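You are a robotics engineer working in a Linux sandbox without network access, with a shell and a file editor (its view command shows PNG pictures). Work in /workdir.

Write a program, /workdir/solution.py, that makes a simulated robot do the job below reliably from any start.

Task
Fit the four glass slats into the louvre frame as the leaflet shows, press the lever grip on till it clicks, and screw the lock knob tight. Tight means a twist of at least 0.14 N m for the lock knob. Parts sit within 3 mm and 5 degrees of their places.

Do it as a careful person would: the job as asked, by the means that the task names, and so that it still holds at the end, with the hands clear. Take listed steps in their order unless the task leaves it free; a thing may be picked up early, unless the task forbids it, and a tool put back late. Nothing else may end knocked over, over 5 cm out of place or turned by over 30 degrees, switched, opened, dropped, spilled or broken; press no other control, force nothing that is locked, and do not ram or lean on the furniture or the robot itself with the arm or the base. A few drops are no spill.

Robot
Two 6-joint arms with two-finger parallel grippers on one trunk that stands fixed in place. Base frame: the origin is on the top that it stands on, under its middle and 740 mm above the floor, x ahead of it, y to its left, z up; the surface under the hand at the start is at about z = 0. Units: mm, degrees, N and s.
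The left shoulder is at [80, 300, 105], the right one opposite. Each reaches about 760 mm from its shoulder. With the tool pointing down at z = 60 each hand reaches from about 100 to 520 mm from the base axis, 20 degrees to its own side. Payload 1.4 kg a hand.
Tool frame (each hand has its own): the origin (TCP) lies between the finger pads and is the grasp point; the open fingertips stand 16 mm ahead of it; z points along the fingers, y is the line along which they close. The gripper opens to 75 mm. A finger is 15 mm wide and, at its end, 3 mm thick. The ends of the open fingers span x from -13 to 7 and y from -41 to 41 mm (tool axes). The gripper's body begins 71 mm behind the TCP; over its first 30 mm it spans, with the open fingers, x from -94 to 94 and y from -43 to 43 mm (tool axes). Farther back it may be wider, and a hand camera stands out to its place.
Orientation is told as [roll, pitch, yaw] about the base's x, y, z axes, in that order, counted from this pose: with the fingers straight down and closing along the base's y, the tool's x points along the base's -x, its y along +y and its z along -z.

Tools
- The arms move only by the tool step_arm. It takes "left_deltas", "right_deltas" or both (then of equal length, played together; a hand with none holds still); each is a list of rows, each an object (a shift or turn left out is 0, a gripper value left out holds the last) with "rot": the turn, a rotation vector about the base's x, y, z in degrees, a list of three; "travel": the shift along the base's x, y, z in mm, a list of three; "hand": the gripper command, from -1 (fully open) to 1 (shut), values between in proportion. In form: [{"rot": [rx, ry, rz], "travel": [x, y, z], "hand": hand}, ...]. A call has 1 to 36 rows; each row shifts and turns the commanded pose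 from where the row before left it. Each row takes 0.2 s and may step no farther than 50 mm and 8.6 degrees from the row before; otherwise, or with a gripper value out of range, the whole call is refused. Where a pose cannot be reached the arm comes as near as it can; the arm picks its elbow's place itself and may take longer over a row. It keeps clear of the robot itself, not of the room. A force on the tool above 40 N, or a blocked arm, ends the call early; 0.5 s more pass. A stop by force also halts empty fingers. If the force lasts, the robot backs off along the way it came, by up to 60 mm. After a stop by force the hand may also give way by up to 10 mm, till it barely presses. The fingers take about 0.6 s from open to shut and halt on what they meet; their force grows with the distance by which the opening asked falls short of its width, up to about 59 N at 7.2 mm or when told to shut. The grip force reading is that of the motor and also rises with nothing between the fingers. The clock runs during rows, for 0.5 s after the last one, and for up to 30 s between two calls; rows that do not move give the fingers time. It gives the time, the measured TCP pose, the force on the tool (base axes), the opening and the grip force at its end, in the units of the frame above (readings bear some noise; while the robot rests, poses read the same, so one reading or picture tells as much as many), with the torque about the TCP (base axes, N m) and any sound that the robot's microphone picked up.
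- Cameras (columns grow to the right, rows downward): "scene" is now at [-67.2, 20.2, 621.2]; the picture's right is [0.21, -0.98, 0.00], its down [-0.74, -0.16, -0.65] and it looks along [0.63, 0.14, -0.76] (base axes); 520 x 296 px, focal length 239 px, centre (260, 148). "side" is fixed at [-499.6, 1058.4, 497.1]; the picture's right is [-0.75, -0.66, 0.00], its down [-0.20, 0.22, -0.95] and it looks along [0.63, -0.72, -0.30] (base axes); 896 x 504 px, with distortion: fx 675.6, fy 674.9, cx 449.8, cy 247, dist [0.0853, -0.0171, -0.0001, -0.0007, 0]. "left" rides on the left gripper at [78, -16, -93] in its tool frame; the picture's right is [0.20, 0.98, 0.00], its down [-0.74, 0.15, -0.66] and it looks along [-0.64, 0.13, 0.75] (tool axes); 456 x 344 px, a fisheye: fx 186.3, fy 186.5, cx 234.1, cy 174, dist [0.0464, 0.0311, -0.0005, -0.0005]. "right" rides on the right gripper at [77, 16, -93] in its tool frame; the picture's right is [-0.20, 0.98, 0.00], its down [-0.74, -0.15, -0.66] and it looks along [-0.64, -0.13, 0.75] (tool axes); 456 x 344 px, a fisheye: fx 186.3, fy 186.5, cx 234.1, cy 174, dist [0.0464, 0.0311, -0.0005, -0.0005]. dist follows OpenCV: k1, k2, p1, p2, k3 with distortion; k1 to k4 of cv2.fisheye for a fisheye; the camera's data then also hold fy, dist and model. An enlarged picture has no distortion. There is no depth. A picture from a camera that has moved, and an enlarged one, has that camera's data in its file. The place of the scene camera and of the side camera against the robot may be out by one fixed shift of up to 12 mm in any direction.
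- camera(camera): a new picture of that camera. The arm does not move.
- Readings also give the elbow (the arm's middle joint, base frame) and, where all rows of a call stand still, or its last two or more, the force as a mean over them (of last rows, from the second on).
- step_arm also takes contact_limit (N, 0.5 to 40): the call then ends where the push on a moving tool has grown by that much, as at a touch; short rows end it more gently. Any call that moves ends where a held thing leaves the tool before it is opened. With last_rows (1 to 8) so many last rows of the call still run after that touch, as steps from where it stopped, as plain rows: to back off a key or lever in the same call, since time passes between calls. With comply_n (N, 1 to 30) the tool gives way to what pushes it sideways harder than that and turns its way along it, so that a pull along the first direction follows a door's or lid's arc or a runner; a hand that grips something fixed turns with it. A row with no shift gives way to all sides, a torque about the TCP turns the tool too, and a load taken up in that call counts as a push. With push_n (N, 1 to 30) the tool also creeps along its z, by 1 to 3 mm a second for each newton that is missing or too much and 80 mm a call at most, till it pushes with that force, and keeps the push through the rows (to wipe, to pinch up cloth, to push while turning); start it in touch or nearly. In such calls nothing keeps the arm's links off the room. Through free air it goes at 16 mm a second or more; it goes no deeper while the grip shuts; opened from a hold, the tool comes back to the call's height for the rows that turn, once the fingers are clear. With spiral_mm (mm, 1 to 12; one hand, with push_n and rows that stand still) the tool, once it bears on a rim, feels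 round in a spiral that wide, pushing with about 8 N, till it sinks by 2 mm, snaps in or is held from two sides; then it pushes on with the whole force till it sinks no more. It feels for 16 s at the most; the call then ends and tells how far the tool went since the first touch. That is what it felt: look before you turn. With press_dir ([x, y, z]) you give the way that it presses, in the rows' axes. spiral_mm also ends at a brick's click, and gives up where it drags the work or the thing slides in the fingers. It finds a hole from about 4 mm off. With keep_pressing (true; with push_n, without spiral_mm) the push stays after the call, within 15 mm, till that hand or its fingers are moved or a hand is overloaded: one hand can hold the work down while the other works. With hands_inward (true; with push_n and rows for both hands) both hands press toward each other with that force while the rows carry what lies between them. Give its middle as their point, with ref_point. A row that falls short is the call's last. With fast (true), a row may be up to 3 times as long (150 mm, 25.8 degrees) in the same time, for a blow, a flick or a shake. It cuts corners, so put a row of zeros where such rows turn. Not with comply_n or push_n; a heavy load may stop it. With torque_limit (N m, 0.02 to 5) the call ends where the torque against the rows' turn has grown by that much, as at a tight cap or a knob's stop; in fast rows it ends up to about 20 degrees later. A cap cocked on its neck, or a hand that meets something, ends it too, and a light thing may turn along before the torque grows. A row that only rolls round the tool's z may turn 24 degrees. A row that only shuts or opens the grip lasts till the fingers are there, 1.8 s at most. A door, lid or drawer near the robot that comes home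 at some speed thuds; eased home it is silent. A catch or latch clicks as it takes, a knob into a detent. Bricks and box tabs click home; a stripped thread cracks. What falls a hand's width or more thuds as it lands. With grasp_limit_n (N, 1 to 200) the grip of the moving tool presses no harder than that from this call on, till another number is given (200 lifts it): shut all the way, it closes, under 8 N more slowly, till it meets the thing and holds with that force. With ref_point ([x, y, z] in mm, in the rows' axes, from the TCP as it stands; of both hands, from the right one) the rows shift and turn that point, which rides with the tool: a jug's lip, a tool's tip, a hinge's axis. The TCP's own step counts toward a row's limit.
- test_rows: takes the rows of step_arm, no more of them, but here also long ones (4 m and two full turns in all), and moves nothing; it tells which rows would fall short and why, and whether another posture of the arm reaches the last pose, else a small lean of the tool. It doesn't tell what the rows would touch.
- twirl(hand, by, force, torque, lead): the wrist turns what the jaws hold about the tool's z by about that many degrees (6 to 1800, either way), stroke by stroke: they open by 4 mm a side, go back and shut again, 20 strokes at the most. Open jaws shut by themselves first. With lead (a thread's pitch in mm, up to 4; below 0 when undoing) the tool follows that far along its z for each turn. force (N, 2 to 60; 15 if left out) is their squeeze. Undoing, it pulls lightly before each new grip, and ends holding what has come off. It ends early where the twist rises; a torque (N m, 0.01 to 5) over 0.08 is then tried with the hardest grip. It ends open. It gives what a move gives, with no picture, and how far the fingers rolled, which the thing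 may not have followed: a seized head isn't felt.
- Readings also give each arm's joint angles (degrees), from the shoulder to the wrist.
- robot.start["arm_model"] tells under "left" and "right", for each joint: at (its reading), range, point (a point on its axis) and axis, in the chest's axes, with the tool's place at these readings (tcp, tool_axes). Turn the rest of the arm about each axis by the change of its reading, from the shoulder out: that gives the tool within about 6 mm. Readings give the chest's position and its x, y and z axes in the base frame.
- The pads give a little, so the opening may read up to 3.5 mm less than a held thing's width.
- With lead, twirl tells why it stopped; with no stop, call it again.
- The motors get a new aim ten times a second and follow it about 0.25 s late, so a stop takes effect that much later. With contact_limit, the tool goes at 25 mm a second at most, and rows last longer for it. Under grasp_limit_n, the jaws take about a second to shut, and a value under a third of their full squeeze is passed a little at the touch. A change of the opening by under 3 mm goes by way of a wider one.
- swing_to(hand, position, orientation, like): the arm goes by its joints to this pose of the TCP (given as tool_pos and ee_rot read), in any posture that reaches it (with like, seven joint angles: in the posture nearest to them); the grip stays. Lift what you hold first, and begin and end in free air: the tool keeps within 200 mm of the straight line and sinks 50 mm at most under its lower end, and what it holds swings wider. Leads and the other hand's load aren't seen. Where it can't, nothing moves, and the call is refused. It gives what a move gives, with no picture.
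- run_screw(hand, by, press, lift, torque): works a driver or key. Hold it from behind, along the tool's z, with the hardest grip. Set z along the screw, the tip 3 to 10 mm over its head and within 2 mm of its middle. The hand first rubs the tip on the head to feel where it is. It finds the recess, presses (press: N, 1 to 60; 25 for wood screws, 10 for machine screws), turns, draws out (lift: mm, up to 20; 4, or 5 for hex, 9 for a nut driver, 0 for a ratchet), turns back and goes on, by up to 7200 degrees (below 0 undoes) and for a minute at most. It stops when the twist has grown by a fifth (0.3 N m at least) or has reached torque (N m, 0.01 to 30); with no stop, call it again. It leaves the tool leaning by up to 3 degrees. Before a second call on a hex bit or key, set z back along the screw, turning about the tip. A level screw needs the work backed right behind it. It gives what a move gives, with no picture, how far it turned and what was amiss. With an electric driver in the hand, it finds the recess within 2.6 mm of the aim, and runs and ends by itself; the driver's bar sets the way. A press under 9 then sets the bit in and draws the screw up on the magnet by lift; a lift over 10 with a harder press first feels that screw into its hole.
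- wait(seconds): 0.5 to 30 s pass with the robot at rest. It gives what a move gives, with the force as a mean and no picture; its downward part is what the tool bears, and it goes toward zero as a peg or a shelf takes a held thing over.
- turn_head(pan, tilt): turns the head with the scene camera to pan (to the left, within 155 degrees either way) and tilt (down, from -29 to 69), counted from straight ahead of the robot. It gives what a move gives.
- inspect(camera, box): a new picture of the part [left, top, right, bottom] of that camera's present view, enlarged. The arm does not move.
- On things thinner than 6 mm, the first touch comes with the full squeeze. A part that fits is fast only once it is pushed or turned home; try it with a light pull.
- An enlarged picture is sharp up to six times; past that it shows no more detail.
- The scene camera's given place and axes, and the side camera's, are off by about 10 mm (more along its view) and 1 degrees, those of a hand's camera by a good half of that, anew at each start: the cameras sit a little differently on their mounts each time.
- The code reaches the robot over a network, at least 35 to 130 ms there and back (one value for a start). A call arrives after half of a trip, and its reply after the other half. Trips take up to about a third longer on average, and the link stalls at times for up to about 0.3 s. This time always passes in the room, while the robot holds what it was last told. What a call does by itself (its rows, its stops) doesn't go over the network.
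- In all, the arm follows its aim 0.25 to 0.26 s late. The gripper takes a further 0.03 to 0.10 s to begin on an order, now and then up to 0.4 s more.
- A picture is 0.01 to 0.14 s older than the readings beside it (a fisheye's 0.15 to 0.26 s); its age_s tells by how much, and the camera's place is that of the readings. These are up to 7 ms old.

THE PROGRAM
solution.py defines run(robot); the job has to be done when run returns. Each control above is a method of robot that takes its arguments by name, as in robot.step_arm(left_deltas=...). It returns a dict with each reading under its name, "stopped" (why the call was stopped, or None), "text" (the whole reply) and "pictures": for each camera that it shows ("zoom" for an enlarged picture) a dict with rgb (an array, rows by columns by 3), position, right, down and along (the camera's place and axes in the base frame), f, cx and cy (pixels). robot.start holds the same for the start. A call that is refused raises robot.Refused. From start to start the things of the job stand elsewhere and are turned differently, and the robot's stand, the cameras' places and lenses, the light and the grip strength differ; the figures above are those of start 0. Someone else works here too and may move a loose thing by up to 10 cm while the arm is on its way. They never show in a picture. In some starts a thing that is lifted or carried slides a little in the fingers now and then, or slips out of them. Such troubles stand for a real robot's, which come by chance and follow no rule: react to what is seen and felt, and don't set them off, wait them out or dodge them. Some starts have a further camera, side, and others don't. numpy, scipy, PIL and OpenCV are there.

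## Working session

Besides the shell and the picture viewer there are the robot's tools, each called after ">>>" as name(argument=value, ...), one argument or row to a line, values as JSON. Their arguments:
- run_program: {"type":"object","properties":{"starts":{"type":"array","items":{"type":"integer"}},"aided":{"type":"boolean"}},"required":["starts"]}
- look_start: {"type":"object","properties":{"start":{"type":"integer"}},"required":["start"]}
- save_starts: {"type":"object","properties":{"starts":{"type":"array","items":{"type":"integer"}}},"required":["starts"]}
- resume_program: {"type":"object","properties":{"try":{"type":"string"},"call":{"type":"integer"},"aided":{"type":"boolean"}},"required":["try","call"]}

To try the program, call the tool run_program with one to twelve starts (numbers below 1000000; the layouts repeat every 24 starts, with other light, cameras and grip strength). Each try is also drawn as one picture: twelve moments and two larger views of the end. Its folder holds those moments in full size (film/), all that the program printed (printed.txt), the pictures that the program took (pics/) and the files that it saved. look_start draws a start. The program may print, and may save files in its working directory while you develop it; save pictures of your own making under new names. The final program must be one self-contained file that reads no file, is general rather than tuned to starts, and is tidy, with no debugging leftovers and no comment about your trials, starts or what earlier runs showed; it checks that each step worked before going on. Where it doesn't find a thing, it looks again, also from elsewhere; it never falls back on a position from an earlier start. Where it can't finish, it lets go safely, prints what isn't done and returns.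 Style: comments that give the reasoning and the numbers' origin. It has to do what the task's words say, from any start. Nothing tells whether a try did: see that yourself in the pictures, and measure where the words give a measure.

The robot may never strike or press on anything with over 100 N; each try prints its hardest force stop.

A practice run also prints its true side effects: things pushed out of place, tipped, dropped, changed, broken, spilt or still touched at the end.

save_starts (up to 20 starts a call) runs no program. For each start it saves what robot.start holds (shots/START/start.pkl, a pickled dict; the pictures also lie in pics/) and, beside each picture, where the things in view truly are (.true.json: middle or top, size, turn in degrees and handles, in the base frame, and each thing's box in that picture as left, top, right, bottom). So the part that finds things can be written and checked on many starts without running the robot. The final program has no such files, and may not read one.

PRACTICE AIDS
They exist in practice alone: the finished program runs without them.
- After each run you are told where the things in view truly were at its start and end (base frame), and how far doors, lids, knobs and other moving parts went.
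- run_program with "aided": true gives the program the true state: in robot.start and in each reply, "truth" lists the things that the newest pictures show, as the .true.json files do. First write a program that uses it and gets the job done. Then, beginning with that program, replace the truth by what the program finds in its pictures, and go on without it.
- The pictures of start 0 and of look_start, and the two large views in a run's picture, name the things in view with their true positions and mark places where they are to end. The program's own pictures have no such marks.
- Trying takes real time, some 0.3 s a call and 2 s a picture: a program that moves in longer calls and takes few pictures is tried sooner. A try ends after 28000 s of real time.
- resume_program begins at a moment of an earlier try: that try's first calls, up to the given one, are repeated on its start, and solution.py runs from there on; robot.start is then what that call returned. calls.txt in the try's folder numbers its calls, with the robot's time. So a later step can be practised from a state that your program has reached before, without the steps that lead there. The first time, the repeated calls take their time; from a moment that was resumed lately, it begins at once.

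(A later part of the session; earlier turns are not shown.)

```bash
cd /workdir; cat src/30_vision.py src/40_chain.py
```

```text
# ---------------------------------------------------------------- fitting outlines to pictures

def tint(rgb):
    """Red against green, green against purple, and (at a low weight) brightness.

    They are logarithms, so that their step across an edge is the same in any light.
    """
    r, g, b = np.moveaxis(np.log(np.asarray(rgb, np.float32) + 10), -1, 0)
    return np.stack([r - g, r + b - 2 * g, 0.4 * g], -1)


# Typical colours in the pictures. What isn't listed mirrors its surroundings or is unknown.
TINTS = {name: tint(rgb) for name, rgb in {
    "red": (110, 48, 32), "board": (195, 155, 92), "table": (165, 110, 66),
    "glass": (100, 160, 115), "black": (52, 51, 50), "finger": (62, 55, 48)}.items()}
NEUTRAL = tint((170, 145, 110))


class View:
    """One picture with its lens. `at` is the camera's pose in the axes that a fit works in."""

    def __init__(self, picture):
        self.rgb = np.asarray(picture["rgb"], np.float32)
        self.size = np.array(self.rgb.shape[1::-1])
        self.f = np.array([picture["f"], picture.get("fy", picture["f"])])
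        self.centre = np.array([picture["cx"], picture["cy"]]) - 0.5  # as an array index
        self.fisheye = np.r_[1, picture["dist"]] if picture.get("model") == "fisheye" else None
        axes = np.c_[picture["right"], picture["down"], picture["along"]]
        self.told = pose(Rotation.from_matrix(axes).as_matrix(), picture["position"])
        self.at = np.eye(4)

    def shrink(self, width):
        """Make a square picture coarser, which also takes out its grain."""
        scale = width / self.size[0]
        self.rgb = cv2.resize(self.rgb, (width, width), interpolation=cv2.INTER_AREA)
        self.size, self.f, self.centre = np.array([width, width]), self.f * scale, (self.centre + 0.5) * scale - 0.5
        return self

    def bend(self, theta):
        return theta * np.polyval(self.fisheye[::-1], theta * theta)

    def project(self, points):
        """Pixels of points that are given in the camera's axes."""
        if self.fisheye is None:
            return points[..., :2] / np.maximum(points[..., 2:], 1e-3) * self.f + self.centre
        theta = np.arctan2(norm(points[..., :2], axis=-1), points[..., 2])
        return unit(points[..., :2]) * self.bend(theta)[..., None] * self.f + self.centre

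    def rays(self, pixels):
        flat = (pixels - self.centre) / self.f
        radius = norm(flat, axis=-1, keepdims=True)
        if self.fisheye is None:
            theta = np.arctan(radius)
        else:
            table = np.linspace(0, 1.6, 400)
            theta = np.interp(radius, self.bend(table), table)
        return np.concatenate([unit(flat) * np.sin(theta), np.cos(theta)], -1)

    def shows(self, pixels, border=2):
        inside = ((pixels >= border) & (pixels <= self.size - 1 - border)).all(-1)
        if self.fisheye is not None:  # its round picture ends 65 degrees off the axis
            rim = self.bend(np.radians(64.5)) * self.f[0]
            inside &= norm(pixels - self.centre, axis=-1) < rim - border
        return inside

    def pixels(self, points):
        return self.project(apply(inv(self.at), points))

    def profiles(self, pixels, normals, offsets):
        """Colours along each normal, as a mean of three neighbouring lines."""
        grid = pixels[:, None] + offsets[:, None] * normals[:, None]
        beside = (normals[:, ::-1] * [1, -1])[:, None]
        lines = [cv2.remap(self.rgb, (grid + k * beside).astype(np.float32), None, cv2.INTER_CUBIC,
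                           borderMode=cv2.BORDER_REPLICATE) for k in (-1, 0, 1)]
        return np.clip(np.mean(lines, 0), 0, 255), self.shows(grid)


class Outline:
    """Points on the visible outline of a body at pose T, with the colour step to expect at each."""

    def __init__(self, view, body, T, others, spacing):
        self.view = view
        to_camera = inv(view.at) @ T
        eye = inv(to_camera)[:3, 3]
        points, along, owner = [], [], []
        for index, solid in enumerate(body):
            for a, b in solid.silhouette(eye):
                sweep = np.radians(angle(a - eye, b - eye))
                count = int(sweep * view.f[0] / spacing + 0.7)
                part = (np.arange(count) + 0.5) / max(count, 1)  # even steps in the picture
                near, far = np.sin(part * sweep) * norm(a - eye), np.sin((1 - part) * sweep) * norm(b - eye)
                points += list(a + (near / (near + far))[:, None] * (b - a))
                along += [unit(b - a)] * count
                owner += [index] * count
        points, along = np.reshape(points, (-1, 3)), np.reshape(along, (-1, 3))
        pixels = view.project(apply(to_camera, points))
        keep = view.shows(pixels, 3)
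        points, along, pixels, owner = points[keep], along[keep], pixels[keep], np.array(owner, int)[keep]
        normals = unit(view.project(apply(to_camera, points + 0.1 * along)) - pixels)[:, ::-1] * [1, -1]

        # What lies just to either side tells whether a point is hidden, and what it stands against.
        solids = body + moved(others, inv(T))
        names = np.array([solid.material for solid in solids] + ["room"])
        ahead, behind = (first_hit(solids, eye, view.rays(pixels + k * normals) @ to_camera[:3, :3])[0]
                         for k in (0.7, -0.7))
        normals[ahead == owner] *= -1
        inner, outer = names[owner], names[np.where(ahead == owner, behind, ahead)]
        keep = ((ahead == owner) != (behind == owner)) & (inner != outer)
        keep &= (outer != "vague") | ((inner != "board") & (inner != "metal"))
        keep &= first_hit(solids, eye, unit(points - eye))[1] > norm(points - eye, axis=1) - 1
        keep &= ~((inner == "black") & (outer == "finger"))
        self.points, self.pixels, self.normals = points[keep], pixels[keep], normals[keep]
        self.steps = np.reshape([self.colour_step(a, b) for a, b in zip(inner[keep], outer[keep])], (-1, 3))

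        # How many pixels each point goes along its normal for each step of nudge().
        self.slopes = np.stack([((view.project(apply(nudge(to_camera, step), self.points)) - self.pixels)
                                 * self.normals).sum(1) / 0.01 for step in 0.01 * np.eye(6)], 1)

    @staticmethod
    def colour_step(inner, outer):
        """The direction of the step in tint from outer to inner; zero where any step will do."""
        if inner in ("brass", "brass face", "hole"):
            return np.zeros(3)
        if inner in ("metal", "finger") and outer in ("board", "table", "room"):
            return np.zeros(3)
        return unit(TINTS.get(inner, NEUTRAL) - TINTS.get(outer, NEUTRAL))

    def likeness(self, inner, outer):
        """0 to 1: how much a pair of colours looks like the edge that is expected."""
        step = tint(inner) - tint(outer)
        size = np.where(self.steps.any(1)[:, None], (step * self.steps[:, None]).sum(-1), 0.6 * norm(step, axis=-1))
        return np.tanh(np.maximum(size - 0.03, 0) / 0.25)  # 0.03 is the pictures' grain

    def likeness_along(self, reach):
        colours, shown = self.view.profiles(self.pixels, self.normals, np.arange(-reach - 1.0, reach + 2))
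        return np.where(shown[:, 1:-1], self.likeness(colours[:, :-2], colours[:, 2:]), 0.1)

    def nearest_edges(self, reach):
        """Each point's offset to the sharpest fitting edge close by, and its likeness."""
        offsets = np.arange(-reach - 2, reach + 2.1, 0.5)
        colours, _ = self.view.profiles(self.pixels, self.normals, offsets)
        slope = norm(colours[:, 4:-2] - colours[:, 2:-4], axis=-1)
        before, here, after = slope[:, :-2], slope[:, 1:-1], slope[:, 2:]
        likeness = self.likeness(colours[:, 1:-7], colours[:, 7:-1]) * ((here >= before) & (here > after))
        places = offsets[4:-4] + 0.25 * (before - after) / np.minimum(before - 2 * here + after, -1e-3)
        best = (likeness * np.sqrt(here) * np.exp(-0.5 * (offsets[4:-4] / reach) ** 2)).argmax(1)
        rows = np.arange(len(best))
        return np.clip(places[rows, best], -reach - 1, reach + 1), likeness[rows, best]


class Fit:
    """The pose T of a body at which its outline lies on the edges in the views.

    guess and its covariance prior (see spread) are what is known beforehand; others are solids that may
    hide it or lie behind it. support is the share of the outline that found its edge,
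    and doubt the covariance that remains.
    """

    def __init__(self, views, body, guess, prior, others=(), spacing=4, start=None):
        self.views, self.body, self.guess, self.known = views, body, guess, np.linalg.inv(prior)
        self.others, self.spacing = list(others), spacing
        self.T = guess if start is None else start
        self.support, self.count, self.doubt = 0.0, 0, prior
        for scale in (1.0, 0.3):
            self.search(prior * scale ** 2)
        for reach in (3, 2, 2):
            self.polish(reach)

    def outlines(self, spacing):
        found = [Outline(view, self.body, self.T, self.others, spacing) for view in self.views]
        return [outline for outline in found if len(outline.points) > 3]

    def search(self, cover):
        """Try many poses at once, in ever narrower clouds round the best ones."""
        outlines = self.outlines(1.5 * self.spacing)
        if not outlines:
            return
        slopes = np.vstack([o.slopes for o in outlines]).astype(np.float32)
        reach = int(np.clip(3.5 * np.percentile(((slopes @ cover) * slopes).sum(1), 80) ** 0.5, 4, 90))
        likeness = np.vstack([o.likeness_along(reach) for o in outlines])
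        starts = np.arange(len(slopes)) * likeness.shape[1]
        so_far = step_between(self.guess, self.T)
        random = np.random.default_rng(0)
        middle = np.zeros(6)
        for _ in range(12):
            blur = 0.3 * np.sqrt(np.median(((slopes @ cover) * slopes).sum(1))) + 0.5
            soft = gaussian_filter1d(likeness, blur, axis=1, mode="nearest") * max(blur, 1.0)
            steps = random.multivariate_normal(middle, cover, 700, check_valid="ignore")
            places = np.clip(steps.astype(np.float32) @ slopes.T + (reach + 0.5), 0, 2 * reach).astype(int)
            surprise = (((steps + so_far) @ self.known) * (steps + so_far)).sum(1)
            score = soft.ravel()[places + starts].mean(1) - 0.002 * surprise
            best = steps[score.argsort()[-40:]]
            cover = 0.25 * cover + 0.75 * (best - middle).T @ (best - middle) / len(best)
            middle = best.mean(0)
        self.T = nudge(self.T, middle)

    def polish(self, reach):
        """Least squares on the nearest edges, with little weight on those that disagree."""
        outlines = self.outlines(self.spacing)
        if not outlines:
            return
        slopes = np.vstack([o.slopes for o in outlines])
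        offsets, likeness = np.hstack([o.nearest_edges(reach) for o in outlines])
        so_far, step = step_between(self.guess, self.T), np.zeros(6)
        for _ in range(8):
            # Neighbouring points err alike, so each counts as if it were a whole pixel out.
            weight = likeness / (1 + ((offsets - slopes @ step) / (0.3 * reach)) ** 2)
            knowledge = (slopes.T * weight) @ slopes + self.known
            step = np.linalg.solve(knowledge, (slopes.T * weight) @ offsets - self.known @ so_far)
        self.T = nudge(self.T, step)
        agree = (abs(offsets - slopes @ step) < 1.2) & (likeness > 0.15)
        self.support, self.count = agree.mean(), agree.sum()
        self.doubt = np.linalg.inv(knowledge)


def locate(view, body, prior, others, carried=()):
    """The camera's pose against a body that stands still, and the fit that gave it.

    view.at is the guess. carried are solids that move with the camera.
    """
    guess = camera = view.at
    carried, view.at = moved(carried, inv(guess)), np.eye(4)
    for _ in range(3):  # a long step changes what hides what, so the fit is then repeated
        fit = Fit([view], moved(body, inv(camera)), inv(guess) @ camera, prior,
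                  moved(others, inv(camera)) + carried, start=np.eye(4))
        camera = camera @ inv(fit.T)
        if norm(fit.T[:3, 3]) < 2.5 and norm(rotvec(fit.T[:3, :3])) < 0.7:
            break
    view.at = camera
    return camera, fit


def frame_guesses(view):
    """Likely poses of the frame in base axes, from the pattern of colours of frame, board and slats."""
    samples = [((x, y, 65), "red") for x in (-113, 113) for y in range(-180, 181, 45)]
    samples += [((x, y, 65), "red") for x in (-60, 0, 60) for y in (-188, 188)]
    samples += [((x, y, 85), "glass") for x in range(-75, 76, 25) for y in RACK]
    samples += [((x, 265, 12), "board") for x in range(-120, 161, 40)]
    samples += [((0, y, 12), "board") for y in (-90, -30, 30, 90)]
    samples += [((x, y, 0), "table") for x in (-120, 0, 120) for y in (350, -490)]
    samples += [((x, y, 0), "table") for x in (-200, 220) for y in (-360, -270, -90, 90, 270)]
    points, expected = np.array([p for p, _ in samples], float), np.array([TINTS[name] for _, name in samples])
    seen = cv2.GaussianBlur(tint(view.rgb), (0, 0), view.f[0] / 150)
    places = np.mgrid[120:700:15, -500:501:15, 0:1].reshape(3, -1).T
    found = []
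    for yaw in range(0, 360, 10):
        pixels = view.pixels(places[:, None] + points @ rot(Z * yaw).T)
        columns, rows = np.clip(pixels.round().astype(int), 0, view.size - 1).T
        off = seen[rows.T, columns.T] - expected
        off -= np.clip(off.mean(1, keepdims=True), -0.15, 0.15)  # the camera's colour cast
        misfit = np.where(view.shows(pixels), np.minimum(norm(off, axis=-1), 0.6), 0.5).mean(1)
        found.append((misfit.min(), pose(rot(Z * yaw), places[misfit.argmin()])))
    return [T for _, T in sorted(found, key=lambda entry: entry[0])[:4]]


# ---------------------------------------------------------------- arms

class Chain:
    """Kinematics of one arm in base axes, for many postures at once."""

    USED = [0, 1, 3, 4, 5, 6]  # the third of the seven readings belongs to no joint

    def __init__(self, model, chest):
        self.at, span, self.points, axes = (np.array(model[key], float)[self.USED]
                                            for key in ("at", "range", "point", "axis"))
        self.points, self.axes = self.points + chest, unit(axes)
        self.low, self.high = span.T
        self.home = pose(Rotation.from_matrix(np.transpose(model["tool_axes"])).as_matrix(),
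                         np.add(model["tcp"], chest))
        self.crosses = np.cross(np.eye(3), self.axes[:, None])
        # The elbow's range ends, for planning, where the arm is straight.
        self.low[2] = self.at[2] - angle(*np.diff(self.points[1:4], axis=0))

    def forward(self, q):
        """Tool poses, and their change (mm and degrees, base axes) for a degree of each joint."""
        turns = np.radians(q - self.at)[..., None, None]
        T = np.tile(np.eye(4), np.shape(q)[:-1] + (1, 1))
        link, points, axes = T.copy(), [], []
        for k, (point, axis, cross) in enumerate(zip(self.points, self.axes, self.crosses)):
            points.append(T[..., :3, :3] @ point + T[..., :3, 3])
            axes.append(T[..., :3, :3] @ axis)
            R = np.eye(3) + np.sin(turns[..., k, :, :]) * cross + (1 - np.cos(turns[..., k, :, :])) * (cross @ cross)
            link[..., :3, :3], link[..., :3, 3] = R, point - R @ point
            T = T @ link
        T = T @ self.home
        points, axes = np.stack(points, -2), np.stack(axes, -2)
        travel = np.radians(np.cross(axes, T[..., None, :3, 3] - points))
        return T, np.concatenate([travel, axes], -1).swapaxes(-1, -2)

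    def inverse(self, goals):
        """Elbow-up joint angles for a list of tool poses; NaN where there are none."""
        goals = np.reshape(goals, (-1, 4, 4))
        wrist = goals[:, :3] @ inv(self.home) @ np.r_[self.points[5], 1] - self.points[0]
        heading = heading_of(wrist.T)
        twist = (np.degrees(np.arctan2(-goals[:, 0, 1], goals[:, 1, 1])) - heading + 180) % 360 - 180
        q = np.tile([0.0, 20, 90, 50, 90, 0], (len(goals), 1))
        q[:, 0], q[:, 5] = heading * self.axes[0, 2], -twist * (self.axes[5] @ self.home[:3, 2])
        scale = np.array([1, 1, 1, 3, 3, 3])  # a degree counts as 3 mm
        open_ = np.arange(len(goals))
        for _ in range(25):
            T, slopes = self.forward(q[open_])
            miss = scale * np.c_[goals[open_, :3, 3] - T[:, :3, 3],
                                 rotvec(goals[open_, :3, :3] @ T[:, :3, :3].swapaxes(1, 2))]
            far = norm(miss, axis=1) > 0.01
            open_, miss, slopes = open_[far], miss[far], scale[:, None] * slopes[far]
            if not far.any():
                break
            step = np.linalg.solve(slopes.swapaxes(1, 2) @ slopes + 1e-3 * np.eye(6),
                                   slopes.swapaxes(1, 2) @ miss[..., None])[..., 0]
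            q[open_] += step * np.minimum(1, 25 / abs(step).max(1, keepdims=True))
            q[:, 2] = np.maximum(q[:, 2], self.low[2] + 2)
        q[open_] = np.nan
        return q

    def margin(self, q, kept=0):
        """Degrees left to the nearest end of a joint's range."""
        return np.nan_to_num(np.minimum(q - self.low, self.high - q) - kept, nan=-99).min(-1)
```

```bash
cd /workdir; cat src/50_arm.py
```

```text
# A joint sticks until its command is 0.5 to 1 degree away. A command that trembles by these
# amounts, row by row, just breaks the friction: the tool then shakes by about 1 mm, but follows
# to 0.5 mm. Shoulder and elbow go opposite ways so that their shaking partly cancels.
TREMBLE = np.array([0.95, 1.9, -1.7, 1.45, 1.35, 1.35])
SHOULDER_TREMBLE = 1.4  # more by this times the sine of its angle, since its friction grows with the load
PACE = np.array([2.2, 2.2, 2.5, 3.5, 3.5, 4.5])  # degrees a row in free air: about 80 mm/s at the tool
STIFFNESS = np.radians([80, 80, 80, 10, 10, 10])  # N m a degree, from the torque read against a joint's lag
REACH_MARGIN = np.array([6, 6, 16, 5, 12, 6])  # degrees kept from the joints' ends in planning


def ease(count):
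    return (1 - np.cos(np.pi * np.arange(1, count + 1) / count)) / 2


class Arm:
    """One arm with its camera. It takes and tells true poses in frame axes.

    How its readings err is learnt from every picture of the frame, with a Kalman filter. The
    errors are: a nudge of the frame's place, an offset of each joint and a nudge of the tool.
    """

    def __init__(self, robot, side):
        self.robot, self.side = robot, side
        self.chain = Chain(robot.start["arm_model"][side], robot.start["chest position"])
        self.stand_at(np.eye(4))
        self.heard = ""  # the sounds since this was last cleared
        self.read(robot.start)
        self.lens = View(robot.start["pictures"][side])
        self.mount = inv(self.told) @ self.lens.told  # the camera in tool axes
        self.aim = self.told  # the commanded pose, on which the next row builds
        self.wanted = self.q  # the joint angles that are meant by it
        self.strain = 0  # how far past them the joints are commanded in order to bear on something
        self.lead = np.zeros(6)  # what is added to them against the sag that isn't foreseen
        self.hold()

    def stand_at(self, base):
        """Note the base's pose in frame axes, and forget what was learnt of the errors."""
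        self.base, self.errors, self.calibrated = base, np.zeros(18), False
        self.doubt = np.diag(np.r_[10, 10, 2, 0.1, 0.1, 1.5, [1.5] * 6, [1.0] * 3, [0.4] * 3] ** 2)

    def hold(self, body=(), held=np.eye(4), weight=0.0):
        """Note what the fingers have: its solids, its pose in tool axes and its weight."""
        self.body, self.held, self.weight = body, held, weight

    # -- where it is

    def read(self, reply):
        self.told = pose(Rotation.from_euler("xyz", reply[self.side + "_ee_rot"], degrees=True).as_matrix() @ DOWN,
                         reply[self.side + "_tool_pos"])
        self.q = np.array(reply[self.side + "_joint angles"])[Chain.USED]
        # Joint angles are told to 0.1 degree, the tool's place to 0.1 mm: together they are finer.
        T, slopes = self.chain.forward(self.q)
        miss = np.r_[self.told[:3, 3] - T[:3, 3], rotvec(self.told[:3, :3] @ T[:3, :3].T)]
        self.q = self.q + np.linalg.solve(slopes.T @ slopes + 4 * np.eye(6), slopes.T @ miss)
        self.width, self.force, self.moment = (reply[self.side + key] for key in ("_width", "_ft_force", "_moment"))
        self.heard += str(reply.get("heard") or "")
        self.reply = reply

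    def tool_at(self, q, errors=None):
        errors = self.errors if errors is None else errors
        reached = nudge(np.eye(4), errors[:6]) @ self.base @ self.chain.forward(q + errors[6:12])[0]
        return nudge(reached, errors[12:])

    def joints_for(self, poses):
        base, tool = nudge(np.eye(4), self.errors[:6]) @ self.base, nudge(np.eye(4), self.errors[12:])
        return self.chain.inverse(inv(base) @ np.array(poses) @ inv(tool)) - self.errors[6:12]

    def leeway(self, q):
        """Degrees left of the joints' planning range; 3 mm of room to the arm's own shoulder count as one.

        By test_rows, the robot keeps the hand's middle 118 mm and its camera 65 mm from the shoulder's middle.
        """
        middles = self.chain.forward(q)[0][..., :3, :] @ np.c_[[-40, 0, -56, 1], [83, 1.3 * self.mount[1, 3], -110, 1]]
        out = norm(middles[..., :2, :] - self.chain.points[0, :2, None], axis=-2)
        room = np.hypot(out - 20, middles[..., 2, :] - self.chain.points[1, 2]) - [118, 65]
        return np.fmin(self.chain.margin(q, REACH_MARGIN), (room.min(-1) - 10) / 3)

    def spare(self, poses):
        return self.leeway(self.joints_for(poses))

    def facing(self, point):
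        """The first joint's angle at which the arm points there."""
        heading = heading_of(apply(inv(self.base), point) - self.chain.points[0])
        return np.clip(heading, -110, 110) * self.chain.axes[0, 2]

    @property
    def tool(self):
        return self.tool_at(self.q)

    @property
    def goal(self):
        return self.tool_at(self.wanted)

    def hand(self):
        """The solids of the hand that its own camera may see."""
        return moved(fingers(self.width) + knuckles(self.width) + [PALM], self.tool)

    def hull(self, width):
        """Points on the hand and its camera, in tool axes."""
        y = np.sign(self.mount[1, 3]) * 16
        camera = block("finger", (66, 100), (y - 16, y + 16), (-120, -82))
        bracket = block("finger", (8, 66), (y - 16, y + 16), (-110, -78))
        return wireframe(fingers(width) + knuckles(width) + [PALM, WRIST, camera, bracket], 16)

    # -- seeing

    def picture(self, box=None):
        if box is None:
            view = View(self.robot.camera(camera=self.side)["pictures"][self.side])
        else:
            view = View(self.robot.inspect(camera=self.side, box=[int(v) for v in box])["pictures"]["zoom"])
        view.at = self.tool @ self.mount
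        return view

    def close_up(self, point, radius):
        """An enlarged picture of a ball of that radius, at 0.4 mm a pixel: as fine as the shapes are known."""
        seen = apply(inv(self.tool @ self.mount), point)
        half = round(np.clip(self.lens.f[0] * radius / norm(seen), 16, 120))
        middle = np.clip(self.lens.project(seen).round(), half + 1, self.lens.size - half - 1)
        return self.picture([*(middle - half), *(middle + half)]).shrink(int(2 * radius / 0.4))

    def find_mount(self):
        """Measure where the camera sits, from the fingers' outline at two openings."""
        shots = []
        for width in (75, 8):
            self.open(width)
            shots.append((self.picture([134, 90, 334, 270]), self.width))
        for depth in (0, 9, -9):  # the mount errs most along the view
            mount, doubt, support = nudge(self.mount, np.r_[0, 0, depth, 0, 0, 0]), spread((4, 4, 7), 0.35), []
            for view, width in shots:
                view.at = mount
                mount, fit = locate(view, fingers(width), doubt, knuckles(width) + [PALM])
                doubt = fit.doubt + spread(0.15, 0.02)
                support.append(fit.support)
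            log("mount", self.side, step_between(self.mount, mount), support)  # DBG
            if min(support) > 0.6:
                self.mount = mount
                return
        raise Trouble(f"the {self.side} camera does not show its fingers clearly")

    def look(self, landmarks, others):
        """Take a picture and learn from the landmarks in it where the tool is. None if they aren't recognised."""
        view = self.picture()

        def camera(errors):
            return self.tool_at(self.q, errors) @ self.mount

        # Between looks the gears' play (0.1 degree) is taken up anew, and the frame may shift.
        self.doubt = self.doubt + np.diag(np.r_[0.3, 0.3, 0.1, 0, 0, 0.05, [0.12] * 6, [0] * 6] ** 2)
        slopes = np.stack([step_between(view.at, camera(self.errors + step)) / 0.01
                           for step in 0.01 * np.eye(18)], 1)
        prior, expected = slopes @ self.doubt @ slopes.T, view.at
        for wider in (1, 3):
            view.at = expected
            seen, fit = locate(view, landmarks, prior * wider ** 2, others, self.hand())
            log("look", self.side, step_between(expected, seen), fit.support, fit.count, np.sqrt(np.diag(fit.doubt)))  # DBG
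            if fit.support > 0.64 and fit.count > 40:
                break
        else:
            return None
        gain = self.doubt @ slopes.T @ np.linalg.inv(prior)
        for _ in range(3):
            self.errors = self.errors + gain @ step_between(camera(self.errors), seen)
        self.doubt = wider ** 2 * (self.doubt - gain @ prior @ gain.T) + gain @ fit.doubt @ gain.T
        view.at = camera(self.errors)
        return view

    # -- moving

    def send(self, rows, **options):
        try:
            self.read(self.robot.step_arm(**{self.side + "_deltas": rows}, **options))
            if self.reply["stopped"]:
                trouble = Trouble(f"the {self.side} arm {self.reply['stopped']}")
            elif "short by" in self.reply["text"]:
                trouble = Shortfall(f"the {self.side} arm fell short of its aim")
            else:
                return
        except self.robot.Refused as refusal:
            trouble = Trouble(f"the {self.side} arm refused: {refusal}")
        self.take_over()
        raise trouble

    def take_over(self):
        """After a stop the command is not known exactly; a swing to where the tool stands sets it anew."""
        self.aim, self.wanted, self.strain = self.told, self.q, 0
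        position, orientation, like = (list(self.reply[self.side + key])
                                       for key in ("_tool_pos", "_ee_rot", "_joint angles"))
        with contextlib.suppress(self.robot.Refused):
            self.read(self.robot.swing_to(hand=self.side, position=position, orientation=orientation, like=like))

    def sag(self, path):
        """By how much the joints give way to the load, and to about 0.7 N at the wrist that the motors overlook."""
        T, slopes = self.chain.forward(path)
        lever = T[:, :3, :3] @ (0.7 * np.array([-44, 0, -170]) + self.weight * self.held[:3, 3])
        torques = np.einsum("nk,nkj->nj", np.cross(lever, -Z), slopes[:, 3:])
        return (torques - (0.7 + self.weight) * np.degrees(slopes[:, 2])) / 1000 / STIFFNESS

    def play(self, path, tremble=False):
        """Go through joint angles, one to a row."""
        commands = path + self.lead - self.sag(path)
        size = TREMBLE + np.outer(np.sin(np.radians(commands[:, 1])), np.eye(6)[1] * SHOULDER_TREMBLE)
        shake = tremble * size * (-1) ** np.arange(len(path))[::-1, None]
        # The last row stands still, so that the next picture, which is 0.25 s old, shows the arm at rest.
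        commands = np.vstack([commands + shake] + [commands[-1]] * (1 + tremble))
        aims = self.chain.forward(np.clip(commands, self.chain.low + 0.5, self.chain.high - 0.5))[0]
        rows = []
        for aim in aims:
            travel, spin = aim[:3, 3] - self.aim[:3, 3], rotvec(aim[:3, :3] @ self.aim[:3, :3].T)
            parts = int(max(norm(travel) / 49, norm(spin) / 8.5)) + 1
            rows += [{"travel": (travel / parts).tolist(), "rot": (spin / parts).tolist()}] * parts
            self.aim = aim
        self.wanted, self.strain = path[-1], 0
        for start in range(0, len(rows), 36):
            self.send(rows[start:start + 36])

    def line_to(self, goal, pace, gently=True):
        start = self.goal
        travel, spin = goal[:3, 3] - start[:3, 3], rotvec(goal[:3, :3] @ start[:3, :3].T)
        count = int(max(norm(travel), 4 * norm(spin)) / pace) + 1
        parts = ease(count) if gently else np.arange(1, count + 1) / count
        path = self.joints_for([pose(rot(spin * t) @ start[:3, :3], start[:3, 3] + travel * t) for t in parts])
        if self.chain.margin(path[-1]) < 0 or np.isnan(path).any():
            raise Trouble(f"the {self.side} arm does not reach {goal[:3, 3].round()}")
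        return path

    def move(self, goal, pace=12):
        """In a straight line, at so many mm a row; it ends up to 8 mm short."""
        self.play(self.line_to(goal, pace))

    def creep(self, goal, pace=2.5, dwell=6):
        """Slowly and exactly. Gives by how much the tool stays off the goal."""
        path = self.line_to(goal, pace, gently=False)
        with contextlib.suppress(Shortfall):
            self.play(np.vstack([path] + [path[-1]] * dwell), tremble=True)
        log("creep", goal[:3, 3], self.tool[:3, 3] - goal[:3, 3], self.q - self.wanted, self.force)  # DBG
        return self.tool[:3, 3] - goal[:3, 3]

    def settle(self, goal, within=0.8):
        """Creep to a goal in free air, and learn the sag there. Height counts less, as it matters less."""
        for gain in (0.55, 0.4, 0.3, 0.25):
            miss = norm(self.creep(goal, pace=4, dwell=9) * [1, 1, 0.3])
            if miss < within and norm(step_between(goal, self.tool)[3:]) < 0.6 * within:
                return
            if norm(self.force + Z * self.weight) > 8:  # in free air it reads 5 N at most
                return
            # Each try also errs at random by 1 mm of reach. With the elbow nearly straight
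            # that is several degrees, which must not be taken for sag.
            calm = min((self.q[2] - self.chain.low[2]) / 70, 1) ** 2
            self.lead = np.clip(self.lead + gain * (self.wanted - self.q) * [1, calm, calm, calm, 1, 1], -2, 2)
        if miss > 7:
            raise Trouble(f"the {self.side} hand stays {miss:.0f} mm off its goal")

    def bear(self, force=(0, 0, 0), torque=(0, 0, 0)):
        """Bear on what the tool touches, by commanding each soft joint just far enough past where it stands."""
        load = np.r_[np.degrees(force) / 1000, torque] @ self.chain.forward(self.q)[1]
        with contextlib.suppress(Shortfall):
            ramp = np.linspace(self.wanted + self.strain, self.q + load / STIFFNESS, 5)
            self.play(ramp[[1, 2, 3, 4, 4, 4, 4]], tremble=True)
            self.wanted, self.strain = self.q, self.wanted - self.q
        log("bear", force, torque, self.tool[:3, 3], self.q[5], self.force, self.moment)  # DBG

    def route(self, end, points, obstacles):
        """A path through joint space that keeps the points (tool axes) clear; None if there is none.

        Shoulder or elbow may be raised after the start and before the end.
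        """
        lifts = [np.zeros(6)] + [-size * np.eye(6)[joint] for size in (5, 10, 16, 24, 36) for joint in (1, 2)]
        ends = np.array([self.wanted, end])
        needed = clearance(points, self.tool_at(ends), obstacles) - 2
        for first, second in sorted(itertools.product(lifts, lifts), key=lambda pair: -np.sum(pair)):
            corners = np.array([ends[0], ends[0] + first, end + second, end])
            if self.chain.margin(corners).min() < min(3, self.chain.margin(ends).min()):
                continue
            path = np.vstack([a + np.outer(ease(int((abs(b - a) / PACE).max()) + 1), b - a)
                              for a, b in zip(corners, corners[1:])])
            poses = self.tool_at(path)
            # Near its ends the path may be as close as they are; it has to gain 1 mm in 4 from there.
            away = norm(poses[:, None, :3, 3] - self.tool_at(ends)[:, :3, 3], axis=-1)
            if (clearance(points, poses, obstacles) > np.minimum((needed + away / 4).min(1), 22)).all():
                return path

    def travel(self, goal, obstacles):
        """Go round the obstacles to a pose or to joint angles."""
        end = self.joints_for(goal)[0] if np.ndim(goal) == 2 else goal
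        points = np.vstack([self.hull(self.width)] + [wireframe([solid]) for solid in moved(self.body, self.held)])
        for _ in range(6):  # out of a channel or off a post the only way is up
            if clearance(points, self.goal, obstacles) < 1:
                self.rise(20)
        path = self.route(end, points, obstacles) if self.chain.margin(end) > 0 else None
        if path is None:
            raise Trouble(f"the {self.side} arm has no clear way")
        self.lead = self.lead / 2  # it was learnt in another posture
        self.play(path)

    def rise(self, mm):
        """Straight up, as far as the arm gets."""
        heights = [height for height in np.linspace(0, mm, 9) if self.spare(raised(self.goal, height)) > -3]
        self.creep(raised(self.goal, max(heights, default=0)), pace=5, dwell=0)

    def open(self, width):
        self.hold()
        self.send([{"hand": 1 - width / 37.5}, {}])

    def shut(self, force=200):
        self.send([{"hand": 1.0}, {}], grasp_limit_n=force)
```

```bash
cd /workdir; cat src/80_finding.py src/82_fetching.py
```

```text
# ---------------------------------------------------------------- finding grip and knob

def floor_under(point):
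    on_board = BOARD_X[0] < point[0] < BOARD_X[1] and BOARD_Y[0] < point[1] < BOARD_Y[1]
    return BOARD_TOP if on_board else 0.0


def in_own_axes(T, cover):
    """A covariance of steps along and about the frame axes, as one for nudge()."""
    R = np.kron(np.eye(2), T[:3, :3])
    return R.T @ cover @ R


def stands_out(part, view, scenery, step):
    """At every step-th pixel: how much it looks like the part (about 1) and not like wood (0).

    Also gives how far off the wood is there; NaN where something else is in the way.
    """
    grid = np.mgrid[0:view.size[1]:step, 0:view.size[0]:step][::-1].transpose(1, 2, 0)
    index, distance = first_hit(scenery, view.at[:3, 3], view.rays(grid.reshape(-1, 2)) @ view.at[:3, :3].T)
    material = np.array([solid.material for solid in scenery] + ["room"])[index].reshape(grid.shape[:2])
    colours = np.log(cv2.GaussianBlur(view.rgb, (0, 0), 0.4 * step)[::step, ::step] + 10)
    contrast = np.full_like(colours, np.nan)
    for wood in ("board", "table"):
        there = (material == wood) & view.shows(grid)
        if there.any():
            contrast[there] = colours[there] - np.median(colours[there], 0)
    r, g, b = np.moveaxis(contrast, -1, 0)
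    # The grip is darker and greyer than wood, whose shadows are darker but redder.
    # Brass has far less blue than wood, or else it glares.
    likeness = (b - 2 * r) / 1.2 if part is GRIP else (g - b + np.maximum(g, 0)) / 0.6
    return np.clip(likeness, 0, 1.1), distance.reshape(grid.shape[:2]) + 0 * r


def spots_like(part, view, scenery):
    """Points where the wide picture shows a patch of about the part's colour and size, the likeliest first."""
    likeness, distance = stands_out(part, view, scenery, 2)
    count, labels, _, middles = cv2.connectedComponentsWithStats((likeness > 0.65).astype(np.uint8))
    spots = []
    for label in range(1, count):
        patch = labels == label
        far = np.median(distance[patch])
        size = patch.sum() * (2 * far / view.f[0]) ** 2 / (4 * part.radius * part.half)
        if 0.12 < size < 5:
            ray = view.at[:3, :3] @ view.rays(2 * middles[label])
            point = view.at[:3, 3] + ray * (far + 12 / ray[2])  # its middle is about 12 mm over the wood
            spots.append((likeness[patch].mean() - 0.15 * abs(np.log(size)), point))
    return [point for _, point in sorted(spots, key=lambda spot: -spot[0])[:3]]


def resting_guesses(part, view, scenery, near):
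    """Poses at rest whose shadow picture covers the part's patch in a close-up, the best first."""
    step = 2
    likeness = stands_out(part, view, scenery, step)[0]
    # Wood in the hand's shadow lessens the contrast, so it is scaled to the strongest 2 % of the picture.
    strongest = max(np.percentile(np.nan_to_num(likeness), 98), 0.55)
    likeness = np.nan_to_num(likeness / strongest - 0.54).astype(np.float32)
    eye, guesses = view.at[:3, 3], []
    for tilt, floor in itertools.product(part.tilts, (0.0, BOARD_TOP)):
        for heading in range(0, 360, 10) if tilt % 180 else (0,):
            R = rot(Z * heading) @ rot(Y * tilt)
            drop = floor + part.height(R) - eye[2]
            T = pose(R, eye + (near - eye) * drop / (near - eye)[2])
            outlines = [view.pixels(apply(T, corners)) / step for corners in part.corners]
            corner = np.vstack(outlines).min(0).round() - 1
            size = np.minimum(np.vstack(outlines).max(0) - corner + 3, len(likeness)).astype(int)
            shadow = np.zeros(size[::-1], np.float32)
            for outline in outlines:
                cv2.fillConvexPoly(shadow, cv2.convexHull(((outline - corner) * 16).astype(np.int32)), 1, shift=4)
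            _, cover, _, place = cv2.minMaxLoc(cv2.matchTemplate(likeness, shadow, cv2.TM_CCORR))
            ray = view.at[:3, :3] @ view.rays(view.pixels(T[:3, 3]) + step * (place - corner))
            T = pose(R, eye + ray * drop / ray[2])
            if cover > 0.12 * shadow.sum() and floor_under(T[:3, 3]) == floor:
                guesses.append((cover, (tilt, floor), T))
    guesses.sort(key=lambda guess: -guess[0])
    distinct = []
    for cover, kind, T in guesses:
        if cover > 0.7 * guesses[0][0] and all(k != kind or angle(T[:3, 2], U[:3, 2]) > 120 for k, U in distinct):
            distinct.append((kind, T))
    return [T for _, T in distinct]


def see_resting(part, view, scenery, near):
    """The part's pose from a close-up, or None."""
    fits = []
    for guess in resting_guesses(part, view, scenery, near):
        # Standing it is plumb. Lying it has any heading, and it may lean on the board's edge.
        turns = (0.5, 0.5, 0.1) if abs(guess[2, 2]) > 0.99 else (6, 6, 6) if part is KNOB else (2, 2, 5)
        prior = in_own_axes(guess, spread((1.5, 1.5, 0.4), turns))
        fits.append(Fit([view], part.looks, guess, prior, scenery, 3))
        log("rest", part.name, guess[:3, 3], guess[:3, 2], "->", fits[-1].T[:3, 3], fits[-1].T[:3, 2], fits[-1].support, fits[-1].count)  # DBG
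    fits = [fit for fit in fits if fit.support > 0.62 and fit.count > 25]
    if not fits:
        return None
    T = max(fits, key=lambda fit: fit.count * (3 - 2 / fit.support)).T  # a miss weighs as two matches
    tilt = angle(T[:3, 2], Z)
    if not 10 < tilt < 170:
        return pose(rot(Y * 180 * (tilt > 90)), T[:3, 3])
    return pose(rot(Z * heading_of(T[:3, 2])) @ rot(Y * tilt), T[:3, 3])


def look_for(bench, arm, part, view):
    """Update the part's pose: from a close-up where it was last seen, or else where the wide view suggests."""
    scenery = bench.scenery(arm, part)
    last = [bench.loose.pop(part)[:3, 3]] if part in bench.loose else []
    for point in last + spots_like(part, view, scenery):
        T = see_resting(part, arm.close_up(point, 42), scenery, point)
        if T is not None:
            log("seen", part.name, T[:3, 3], angle(T[:3, 2], Z), true_of(part.name))  # DBG
            bench.loose[part] = T
            return True
    return False


def survey(bench, wanted):
    """Look over the bench till that part is found: first beside the frame, where such parts are laid out."""
    stations = [(-20, 380, -10), (-20, 250, -32), (20, 290, 12), (-120, 450, -25), (0, 100, -15), (-200, 420, -32),
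                (0, -80, -15), (-170, 0, -32), (0, -280, -15), (-170, -280, -32), (0, -450, -15)]
    for x, y, shoulder in stations:
        arm = min(bench.arms, key=lambda arm: norm(apply(arm.base, arm.chain.points[0]) - [x, y, 0]))
        bench.ready(arm)
        arm.open(75)
        # The forearm is kept level, so the fingers stay 170 mm or more over the table.
        arm.travel(np.array([arm.facing([x, y, 0]), shoulder, 82 - shoulder, 80, 90, 0]), bench.obstacles())
        view = bench.look(arm)
        for part in (GRIP, KNOB):
            if part not in bench.fitted and part not in bench.loose:
                look_for(bench, arm, part, view)
        # The other part may be in the hand's way, so it is sought too, but only close by.
        other = KNOB if wanted is GRIP else GRIP
        if wanted in bench.loose and (other in {**bench.loose, **bench.fitted} or (x, y, shoulder) in stations[2:]):
            return
    raise Trouble(f"the {wanted.name} is not in sight")


# ---------------------------------------------------------------- fetching grip and knob

PINCH = shift(Z * 10)  # where a part's axis crosses the pads, in tool axes: 6 mm from their tips
HOVER = 45  # a hand this far over its grasp clears either part
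# How the tool may lean against the part's axis at the post. The arm doesn't get high enough for the
# grip without some lean; the knob is turned about the tool's own axis.
WORKING_LEANS = {GRIP: (20, 30, 10, 45, 55, 60), KNOB: (0,)}
GRASP_HEIGHT = 3  # the middle of the knob's lobes, and near the grip's centre of gravity
# Held near its top, a part can be set down with more lean; the other heights serve in tight places.
SHIFTING_HEIGHTS = {GRIP: (11, 0, 17, -14), KNOB: (3, 6, 9, -1)}


def opening_for(part, at=np.eye(4), grasp=np.eye(4)):
    """Less for a part that lies: it can't topple, and the fingers have little choice of sides."""
    return part.span(grasp[:3, 1]) + (16 if abs(at[2, 2]) > 0.9 else 9)


def grasps_round(lean, height=GRASP_HEIGHT):
    """Tool poses in a part's axes, from all headings."""
    return np.array([tool_pose(Z * height, lean, yaw) @ inv(PINCH) for yaw in range(0, 360, 10)])


def grasps_by_the_ends():
    return np.array([turn(Z * yaw) @ turn(X * side) @ inv(PINCH) for yaw in range(0, 360, 10) for side in (90, -90)])


def easiest(arm, opening, poses, rise, obstacles):
    """The index of the tool pose that leaves most room, there and that much higher; None if none does."""
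    level = np.flatnonzero((abs(poses[:, 2, 1]) < 0.2) & (poses[:, 2, 2] < -0.3))  # the fingers close about level
    if not len(level):
        return None
    poses = np.array([poses[level], raised(poses[level], rise)])
    q = arm.joints_for(poses).reshape(2, -1, 6)
    spare = arm.leeway(q).min(0)
    usable = np.flatnonzero(spare > 0)
    if not len(usable):
        return None
    hull, poses = arm.hull(opening), poses[:, usable]
    floor = ("board", "table") if floor_under(apply(poses[0, 0], PINCH[:3, 3])) else ("table",)
    # The fingers may brush the floor and come close to the board's edge; the rest of the hand keeps away.
    room = np.min([clearance(hull, poses, [s for s in obstacles if s.material not in ("board", "table")]) - 4,
                   clearance(hull, poses, [s for s in obstacles if s.material not in floor]) - 1,
                   clearance(hull[hull[:, 2] < -20], poses, obstacles) - 8], 0).reshape(2, -1).min(0)
    strain = abs(q[0, usable, 4] - 90) / 10 + abs(q[0, usable, 5]) / 20
    comfort = np.where(room > 0, np.minimum(room, 12) + np.minimum(spare[usable], 8) - strain, -np.inf)
    return level[usable[comfort.argmax()]] if room.max() > 0 else None


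def plan_grasp(bench, arm, part, T, grasps, rise=HOVER):
    """The best of the grasps for the part at T, lifted so that the fingertips clear the floor; or None."""
    poses = T @ grasps
    lowest = (poses[:, 2, :3] @ np.transpose(FINGER_ENDS)).min(1) + poses[:, 2, 3]
    poses[:, 2, 3] += np.clip(floor_under(T[:3, 3]) + 2.5 - lowest, 0, 5)
    posts = FRAME[-4:]  # a part's own post is inside it
    obstacles = [solid for solid in bench.obstacles(part) if solid not in posts]
    index = easiest(arm, opening_for(part, T, grasps[0]), poses, rise, obstacles)
    return None if index is None else inv(T) @ poses[index]


def plan_post(bench, arm, part, lean):
    """The grasp from the best heading at the post."""
    return plan_grasp(bench, arm, part, part.seat, grasps_round(lean), rise=part.post_length + 12)


def plan_rest(bench, arm, part, grasp, tilt):
    """A free place on the table to set the part down at that tilt, for a better grasp; or None."""
    shoulder = apply(arm.base, arm.chain.points[0])[:2]
    # Beside the board, the frame stays in the camera's view. The arm is at its best 280 mm out.
    spots = [np.array([x, BOARD_Y[1] + gap]) for x in range(-130, 111, 30) for gap in (50, 90)]
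    spots = [s for s in spots if all(norm(s - T[:2, 3]) > 80 for p, T in bench.loose.items() if p is not part)]
    spots.sort(key=lambda s: abs(norm(s - shoulder) - 280) + s[1])
    R, spin = rot(Y * tilt), turn(-Z * heading_of(grasp[:3, 2]))  # it is tilted so that the hand leans less
    for spot in spots[:5]:
        rests = np.array([pose(rot(Z * yaw) @ R, [*spot, part.height(R)]) for yaw in range(0, 360, 10)])
        if tilt > 20:  # it has to be turned further, so the next grasp should gain 30 degrees
            either = grasps_round(tilt - 30)[0], turn(Z * 180) @ grasps_round(30 - tilt)[0]
            rests = rests[np.any([arm.spare(raised(rests @ after, HOVER)) > 0 for after in either], 0)]
        index = easiest(arm, opening_for(part), rests @ spin @ grasp, HOVER, bench.obstacles(part))
        if index is not None:
            return rests[index] @ spin


def plan_part(bench, part):
    """The arm, the grasp, and the pose to set the part down in; that is None if it can go to its post."""
    T = bench.loose[part]
    for arm, lean in itertools.product(bench.arms, WORKING_LEANS[part]):
        grasp = plan_grasp(bench, arm, part, T, grasps_round(lean))
        if grasp is not None and plan_post(bench, arm, part, lean) is not None:
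            return arm, grasp, None
    # It lies, or stands in a tight place, and has to be shifted first. Along a wall only its ends are free.
    leans = sorted(range(-175, 181, 5), key=abs)
    families = [{lean: grasps_round(lean, height) for lean in leans} for height in SHIFTING_HEIGHTS[part]]
    for family in families + [{90: grasps_by_the_ends()}]:
        plans = [(arm, lean, plan_grasp(bench, arm, part, T, family[lean])) for arm in bench.arms for lean in family]
        # Let go at up to 12 degrees, a part rights itself: the grip topples only at 25, the knob at 35.
        # A knob that is upside down has to go by its side, onto which it falls from under 120 degrees.
        for tilt, (arm, lean, grasp) in itertools.product(sorted(part.tilts + (6, 12, 100, 110)), plans):
            if grasp is not None and abs(abs(lean) - tilt) <= 60:
                rest = plan_rest(bench, arm, part, grasp, tilt)
                if rest is not None:
                    return arm, grasp, rest
    raise Trouble(f"no hand gets at the {part.name}")


def see_near(bench, arm, part, guess, covers):
    """The pose of a part that is about at the guess, or None. covers: ever wider priors, in tool axes."""
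    view, scenery = arm.close_up(guess[:3, 3], 34), bench.scenery(arm, part)
    best, found = 0.62, None
    for cover in covers:
        fit = Fit([view], part.looks, guess, in_own_axes(inv(arm.tool) @ guess, cover), scenery, 3)
        log("near", part.name, fit.T[:3, 3], step_between(guess, fit.T), fit.support, fit.count, np.sqrt(np.diag(fit.doubt)), true_of(part.name))  # DBG
        if fit.support > best and fit.count > 20:
            best, found = fit.support + 0.04, fit.T  # a later, wilder try has to be clearly better
        if best > 0.88:
            break
    # Its spin about its own axis does not show, so it keeps that of the guess.
    return None if found is None else pose(rot(least_turn(guess[:3, 2], found[:3, 2])) @ guess[:3, :3], found[:3, 3])


def see_held_part(bench, arm, part):
    """Look at the frame and at the part in the fingers, and note how it is held."""
    if abs(arm.width - part.span(arm.held[1, :3])) > 4:
        raise Trouble(f"the fingers do not hold the {part.name} as planned")
    bench.look(arm)
    T = see_near(bench, arm, part, arm.tool @ arm.held,
                 [spread((slide, 0.4, slide), (1, swing, 1)) for slide, swing in ((1, 2), (4, 8), (7, 20))])
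    if T is None:
        raise Trouble(f"the {part.name} is not seen in the fingers")
    arm.held = inv(arm.tool) @ T


def reach_for(bench, part):
    """Bring the open fingers round the part, following it if it has moved. Gives the plan."""
    for _ in range(6):
        if part not in bench.loose:
            survey(bench, part)
        planned, (arm, grasp, rest) = bench.loose[part], plan_part(bench, part)
        log("plan", part.name, arm.side, angle(-grasp[:3, 2], Z), arm.joints_for(planned @ grasp)[0], None if rest is None else (rest[:3, 3], angle(rest[:3, 2], Z)))  # DBG
        bench.ready(arm)
        arm.open(opening_for(part, planned))
        arm.travel(raised(planned @ grasp, HOVER), bench.obstacles())
        arm.settle(raised(planned @ grasp, HOVER), within=2)
        # This is the last look: lower down, the frame or the hand's shadow may hide the part.
        if look_for(bench, arm, part, bench.look(arm)):
            T = bench.loose[part]
            if norm(T[:3, 3] - planned[:3, 3]) < 9 and angle(T[:3, 2], planned[:3, 2]) < 12:
                arm.creep(raised(T @ grasp, HOVER - 10), pace=4, dwell=2)
                arm.settle(T @ grasp, within=1.2)
                return arm, grasp, rest
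    raise Trouble(f"the fingers don't get round the {part.name}")


def set_down(bench, arm, part, rest):
    arm.travel(raised(rest, HOVER) @ inv(arm.held), bench.obstacles())
    arm.settle(raised(rest, 12) @ inv(arm.held), within=1.5)
    with contextlib.suppress(Trouble):  # it can be set down unseen too
        see_held_part(bench, arm, part)
    arm.creep(raised(rest, -1) @ inv(arm.held))
    release(arm, arm.width + 17, 30)
    bench.loose[part] = rest
    look_for(bench, arm, part, bench.look(arm))


def fetch(bench, part):
    """Get the part into a grasp in which it can go on its post; gives the arm."""
    for _ in range(5):
        arm, grasp, rest = reach_for(bench, part)
        arm.shut()
        log("width", arm.width, arm.reply[arm.side + "_grip_force"])  # DBG
        bench.source = bench.loose.pop(part)
        middle = apply(inv(arm.tool), bench.source[:3, 3])
        arm.hold(part.body, pose(grasp[:3, :3].T, middle * [1, 0, 1]))  # the pads square it and centre it
        arm.rise(HOVER)
        see_held_part(bench, arm, part)
        if rest is None:
            return arm
        set_down(bench, arm, part, rest)
    raise Trouble(f"the {part.name} can't be stood upright")


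def line_up(bench, arm, part):
    """Hold the part 4 mm over its post. Gives its seat as turned to suit the arm."""
    lean = angle(arm.held[:3, 2], -Z)
    grasp = plan_post(bench, arm, part, min(WORKING_LEANS[part], key=lambda planned: abs(planned - lean)))
    if grasp is None:
        raise Trouble(f"the hand does not get the {part.name} to its post in this grasp")
    spin = rotvec((grasp @ arm.held)[:3, :3])
    seat = part.seat @ turn(Z * np.copysign(norm(spin), spin[2]))
    arm.travel(raised(seat, part.post_length + 14) @ inv(arm.held), bench.obstacles())
    for height in (10, 4, 4, 4, 4):
        above = raised(seat, part.post_length + height)
        arm.settle(above @ inv(arm.held), within=0.6 if height == 4 else 3)
        see_held_part(bench, arm, part)
        off = apply(inv(above) @ arm.tool @ arm.held, -Z * part.half)
        log("off", off[:2], step_between(above, arm.tool @ arm.held))  # DBG
        if height == 4 and norm(off[:2]) < 0.8:
            break
    return seat
```

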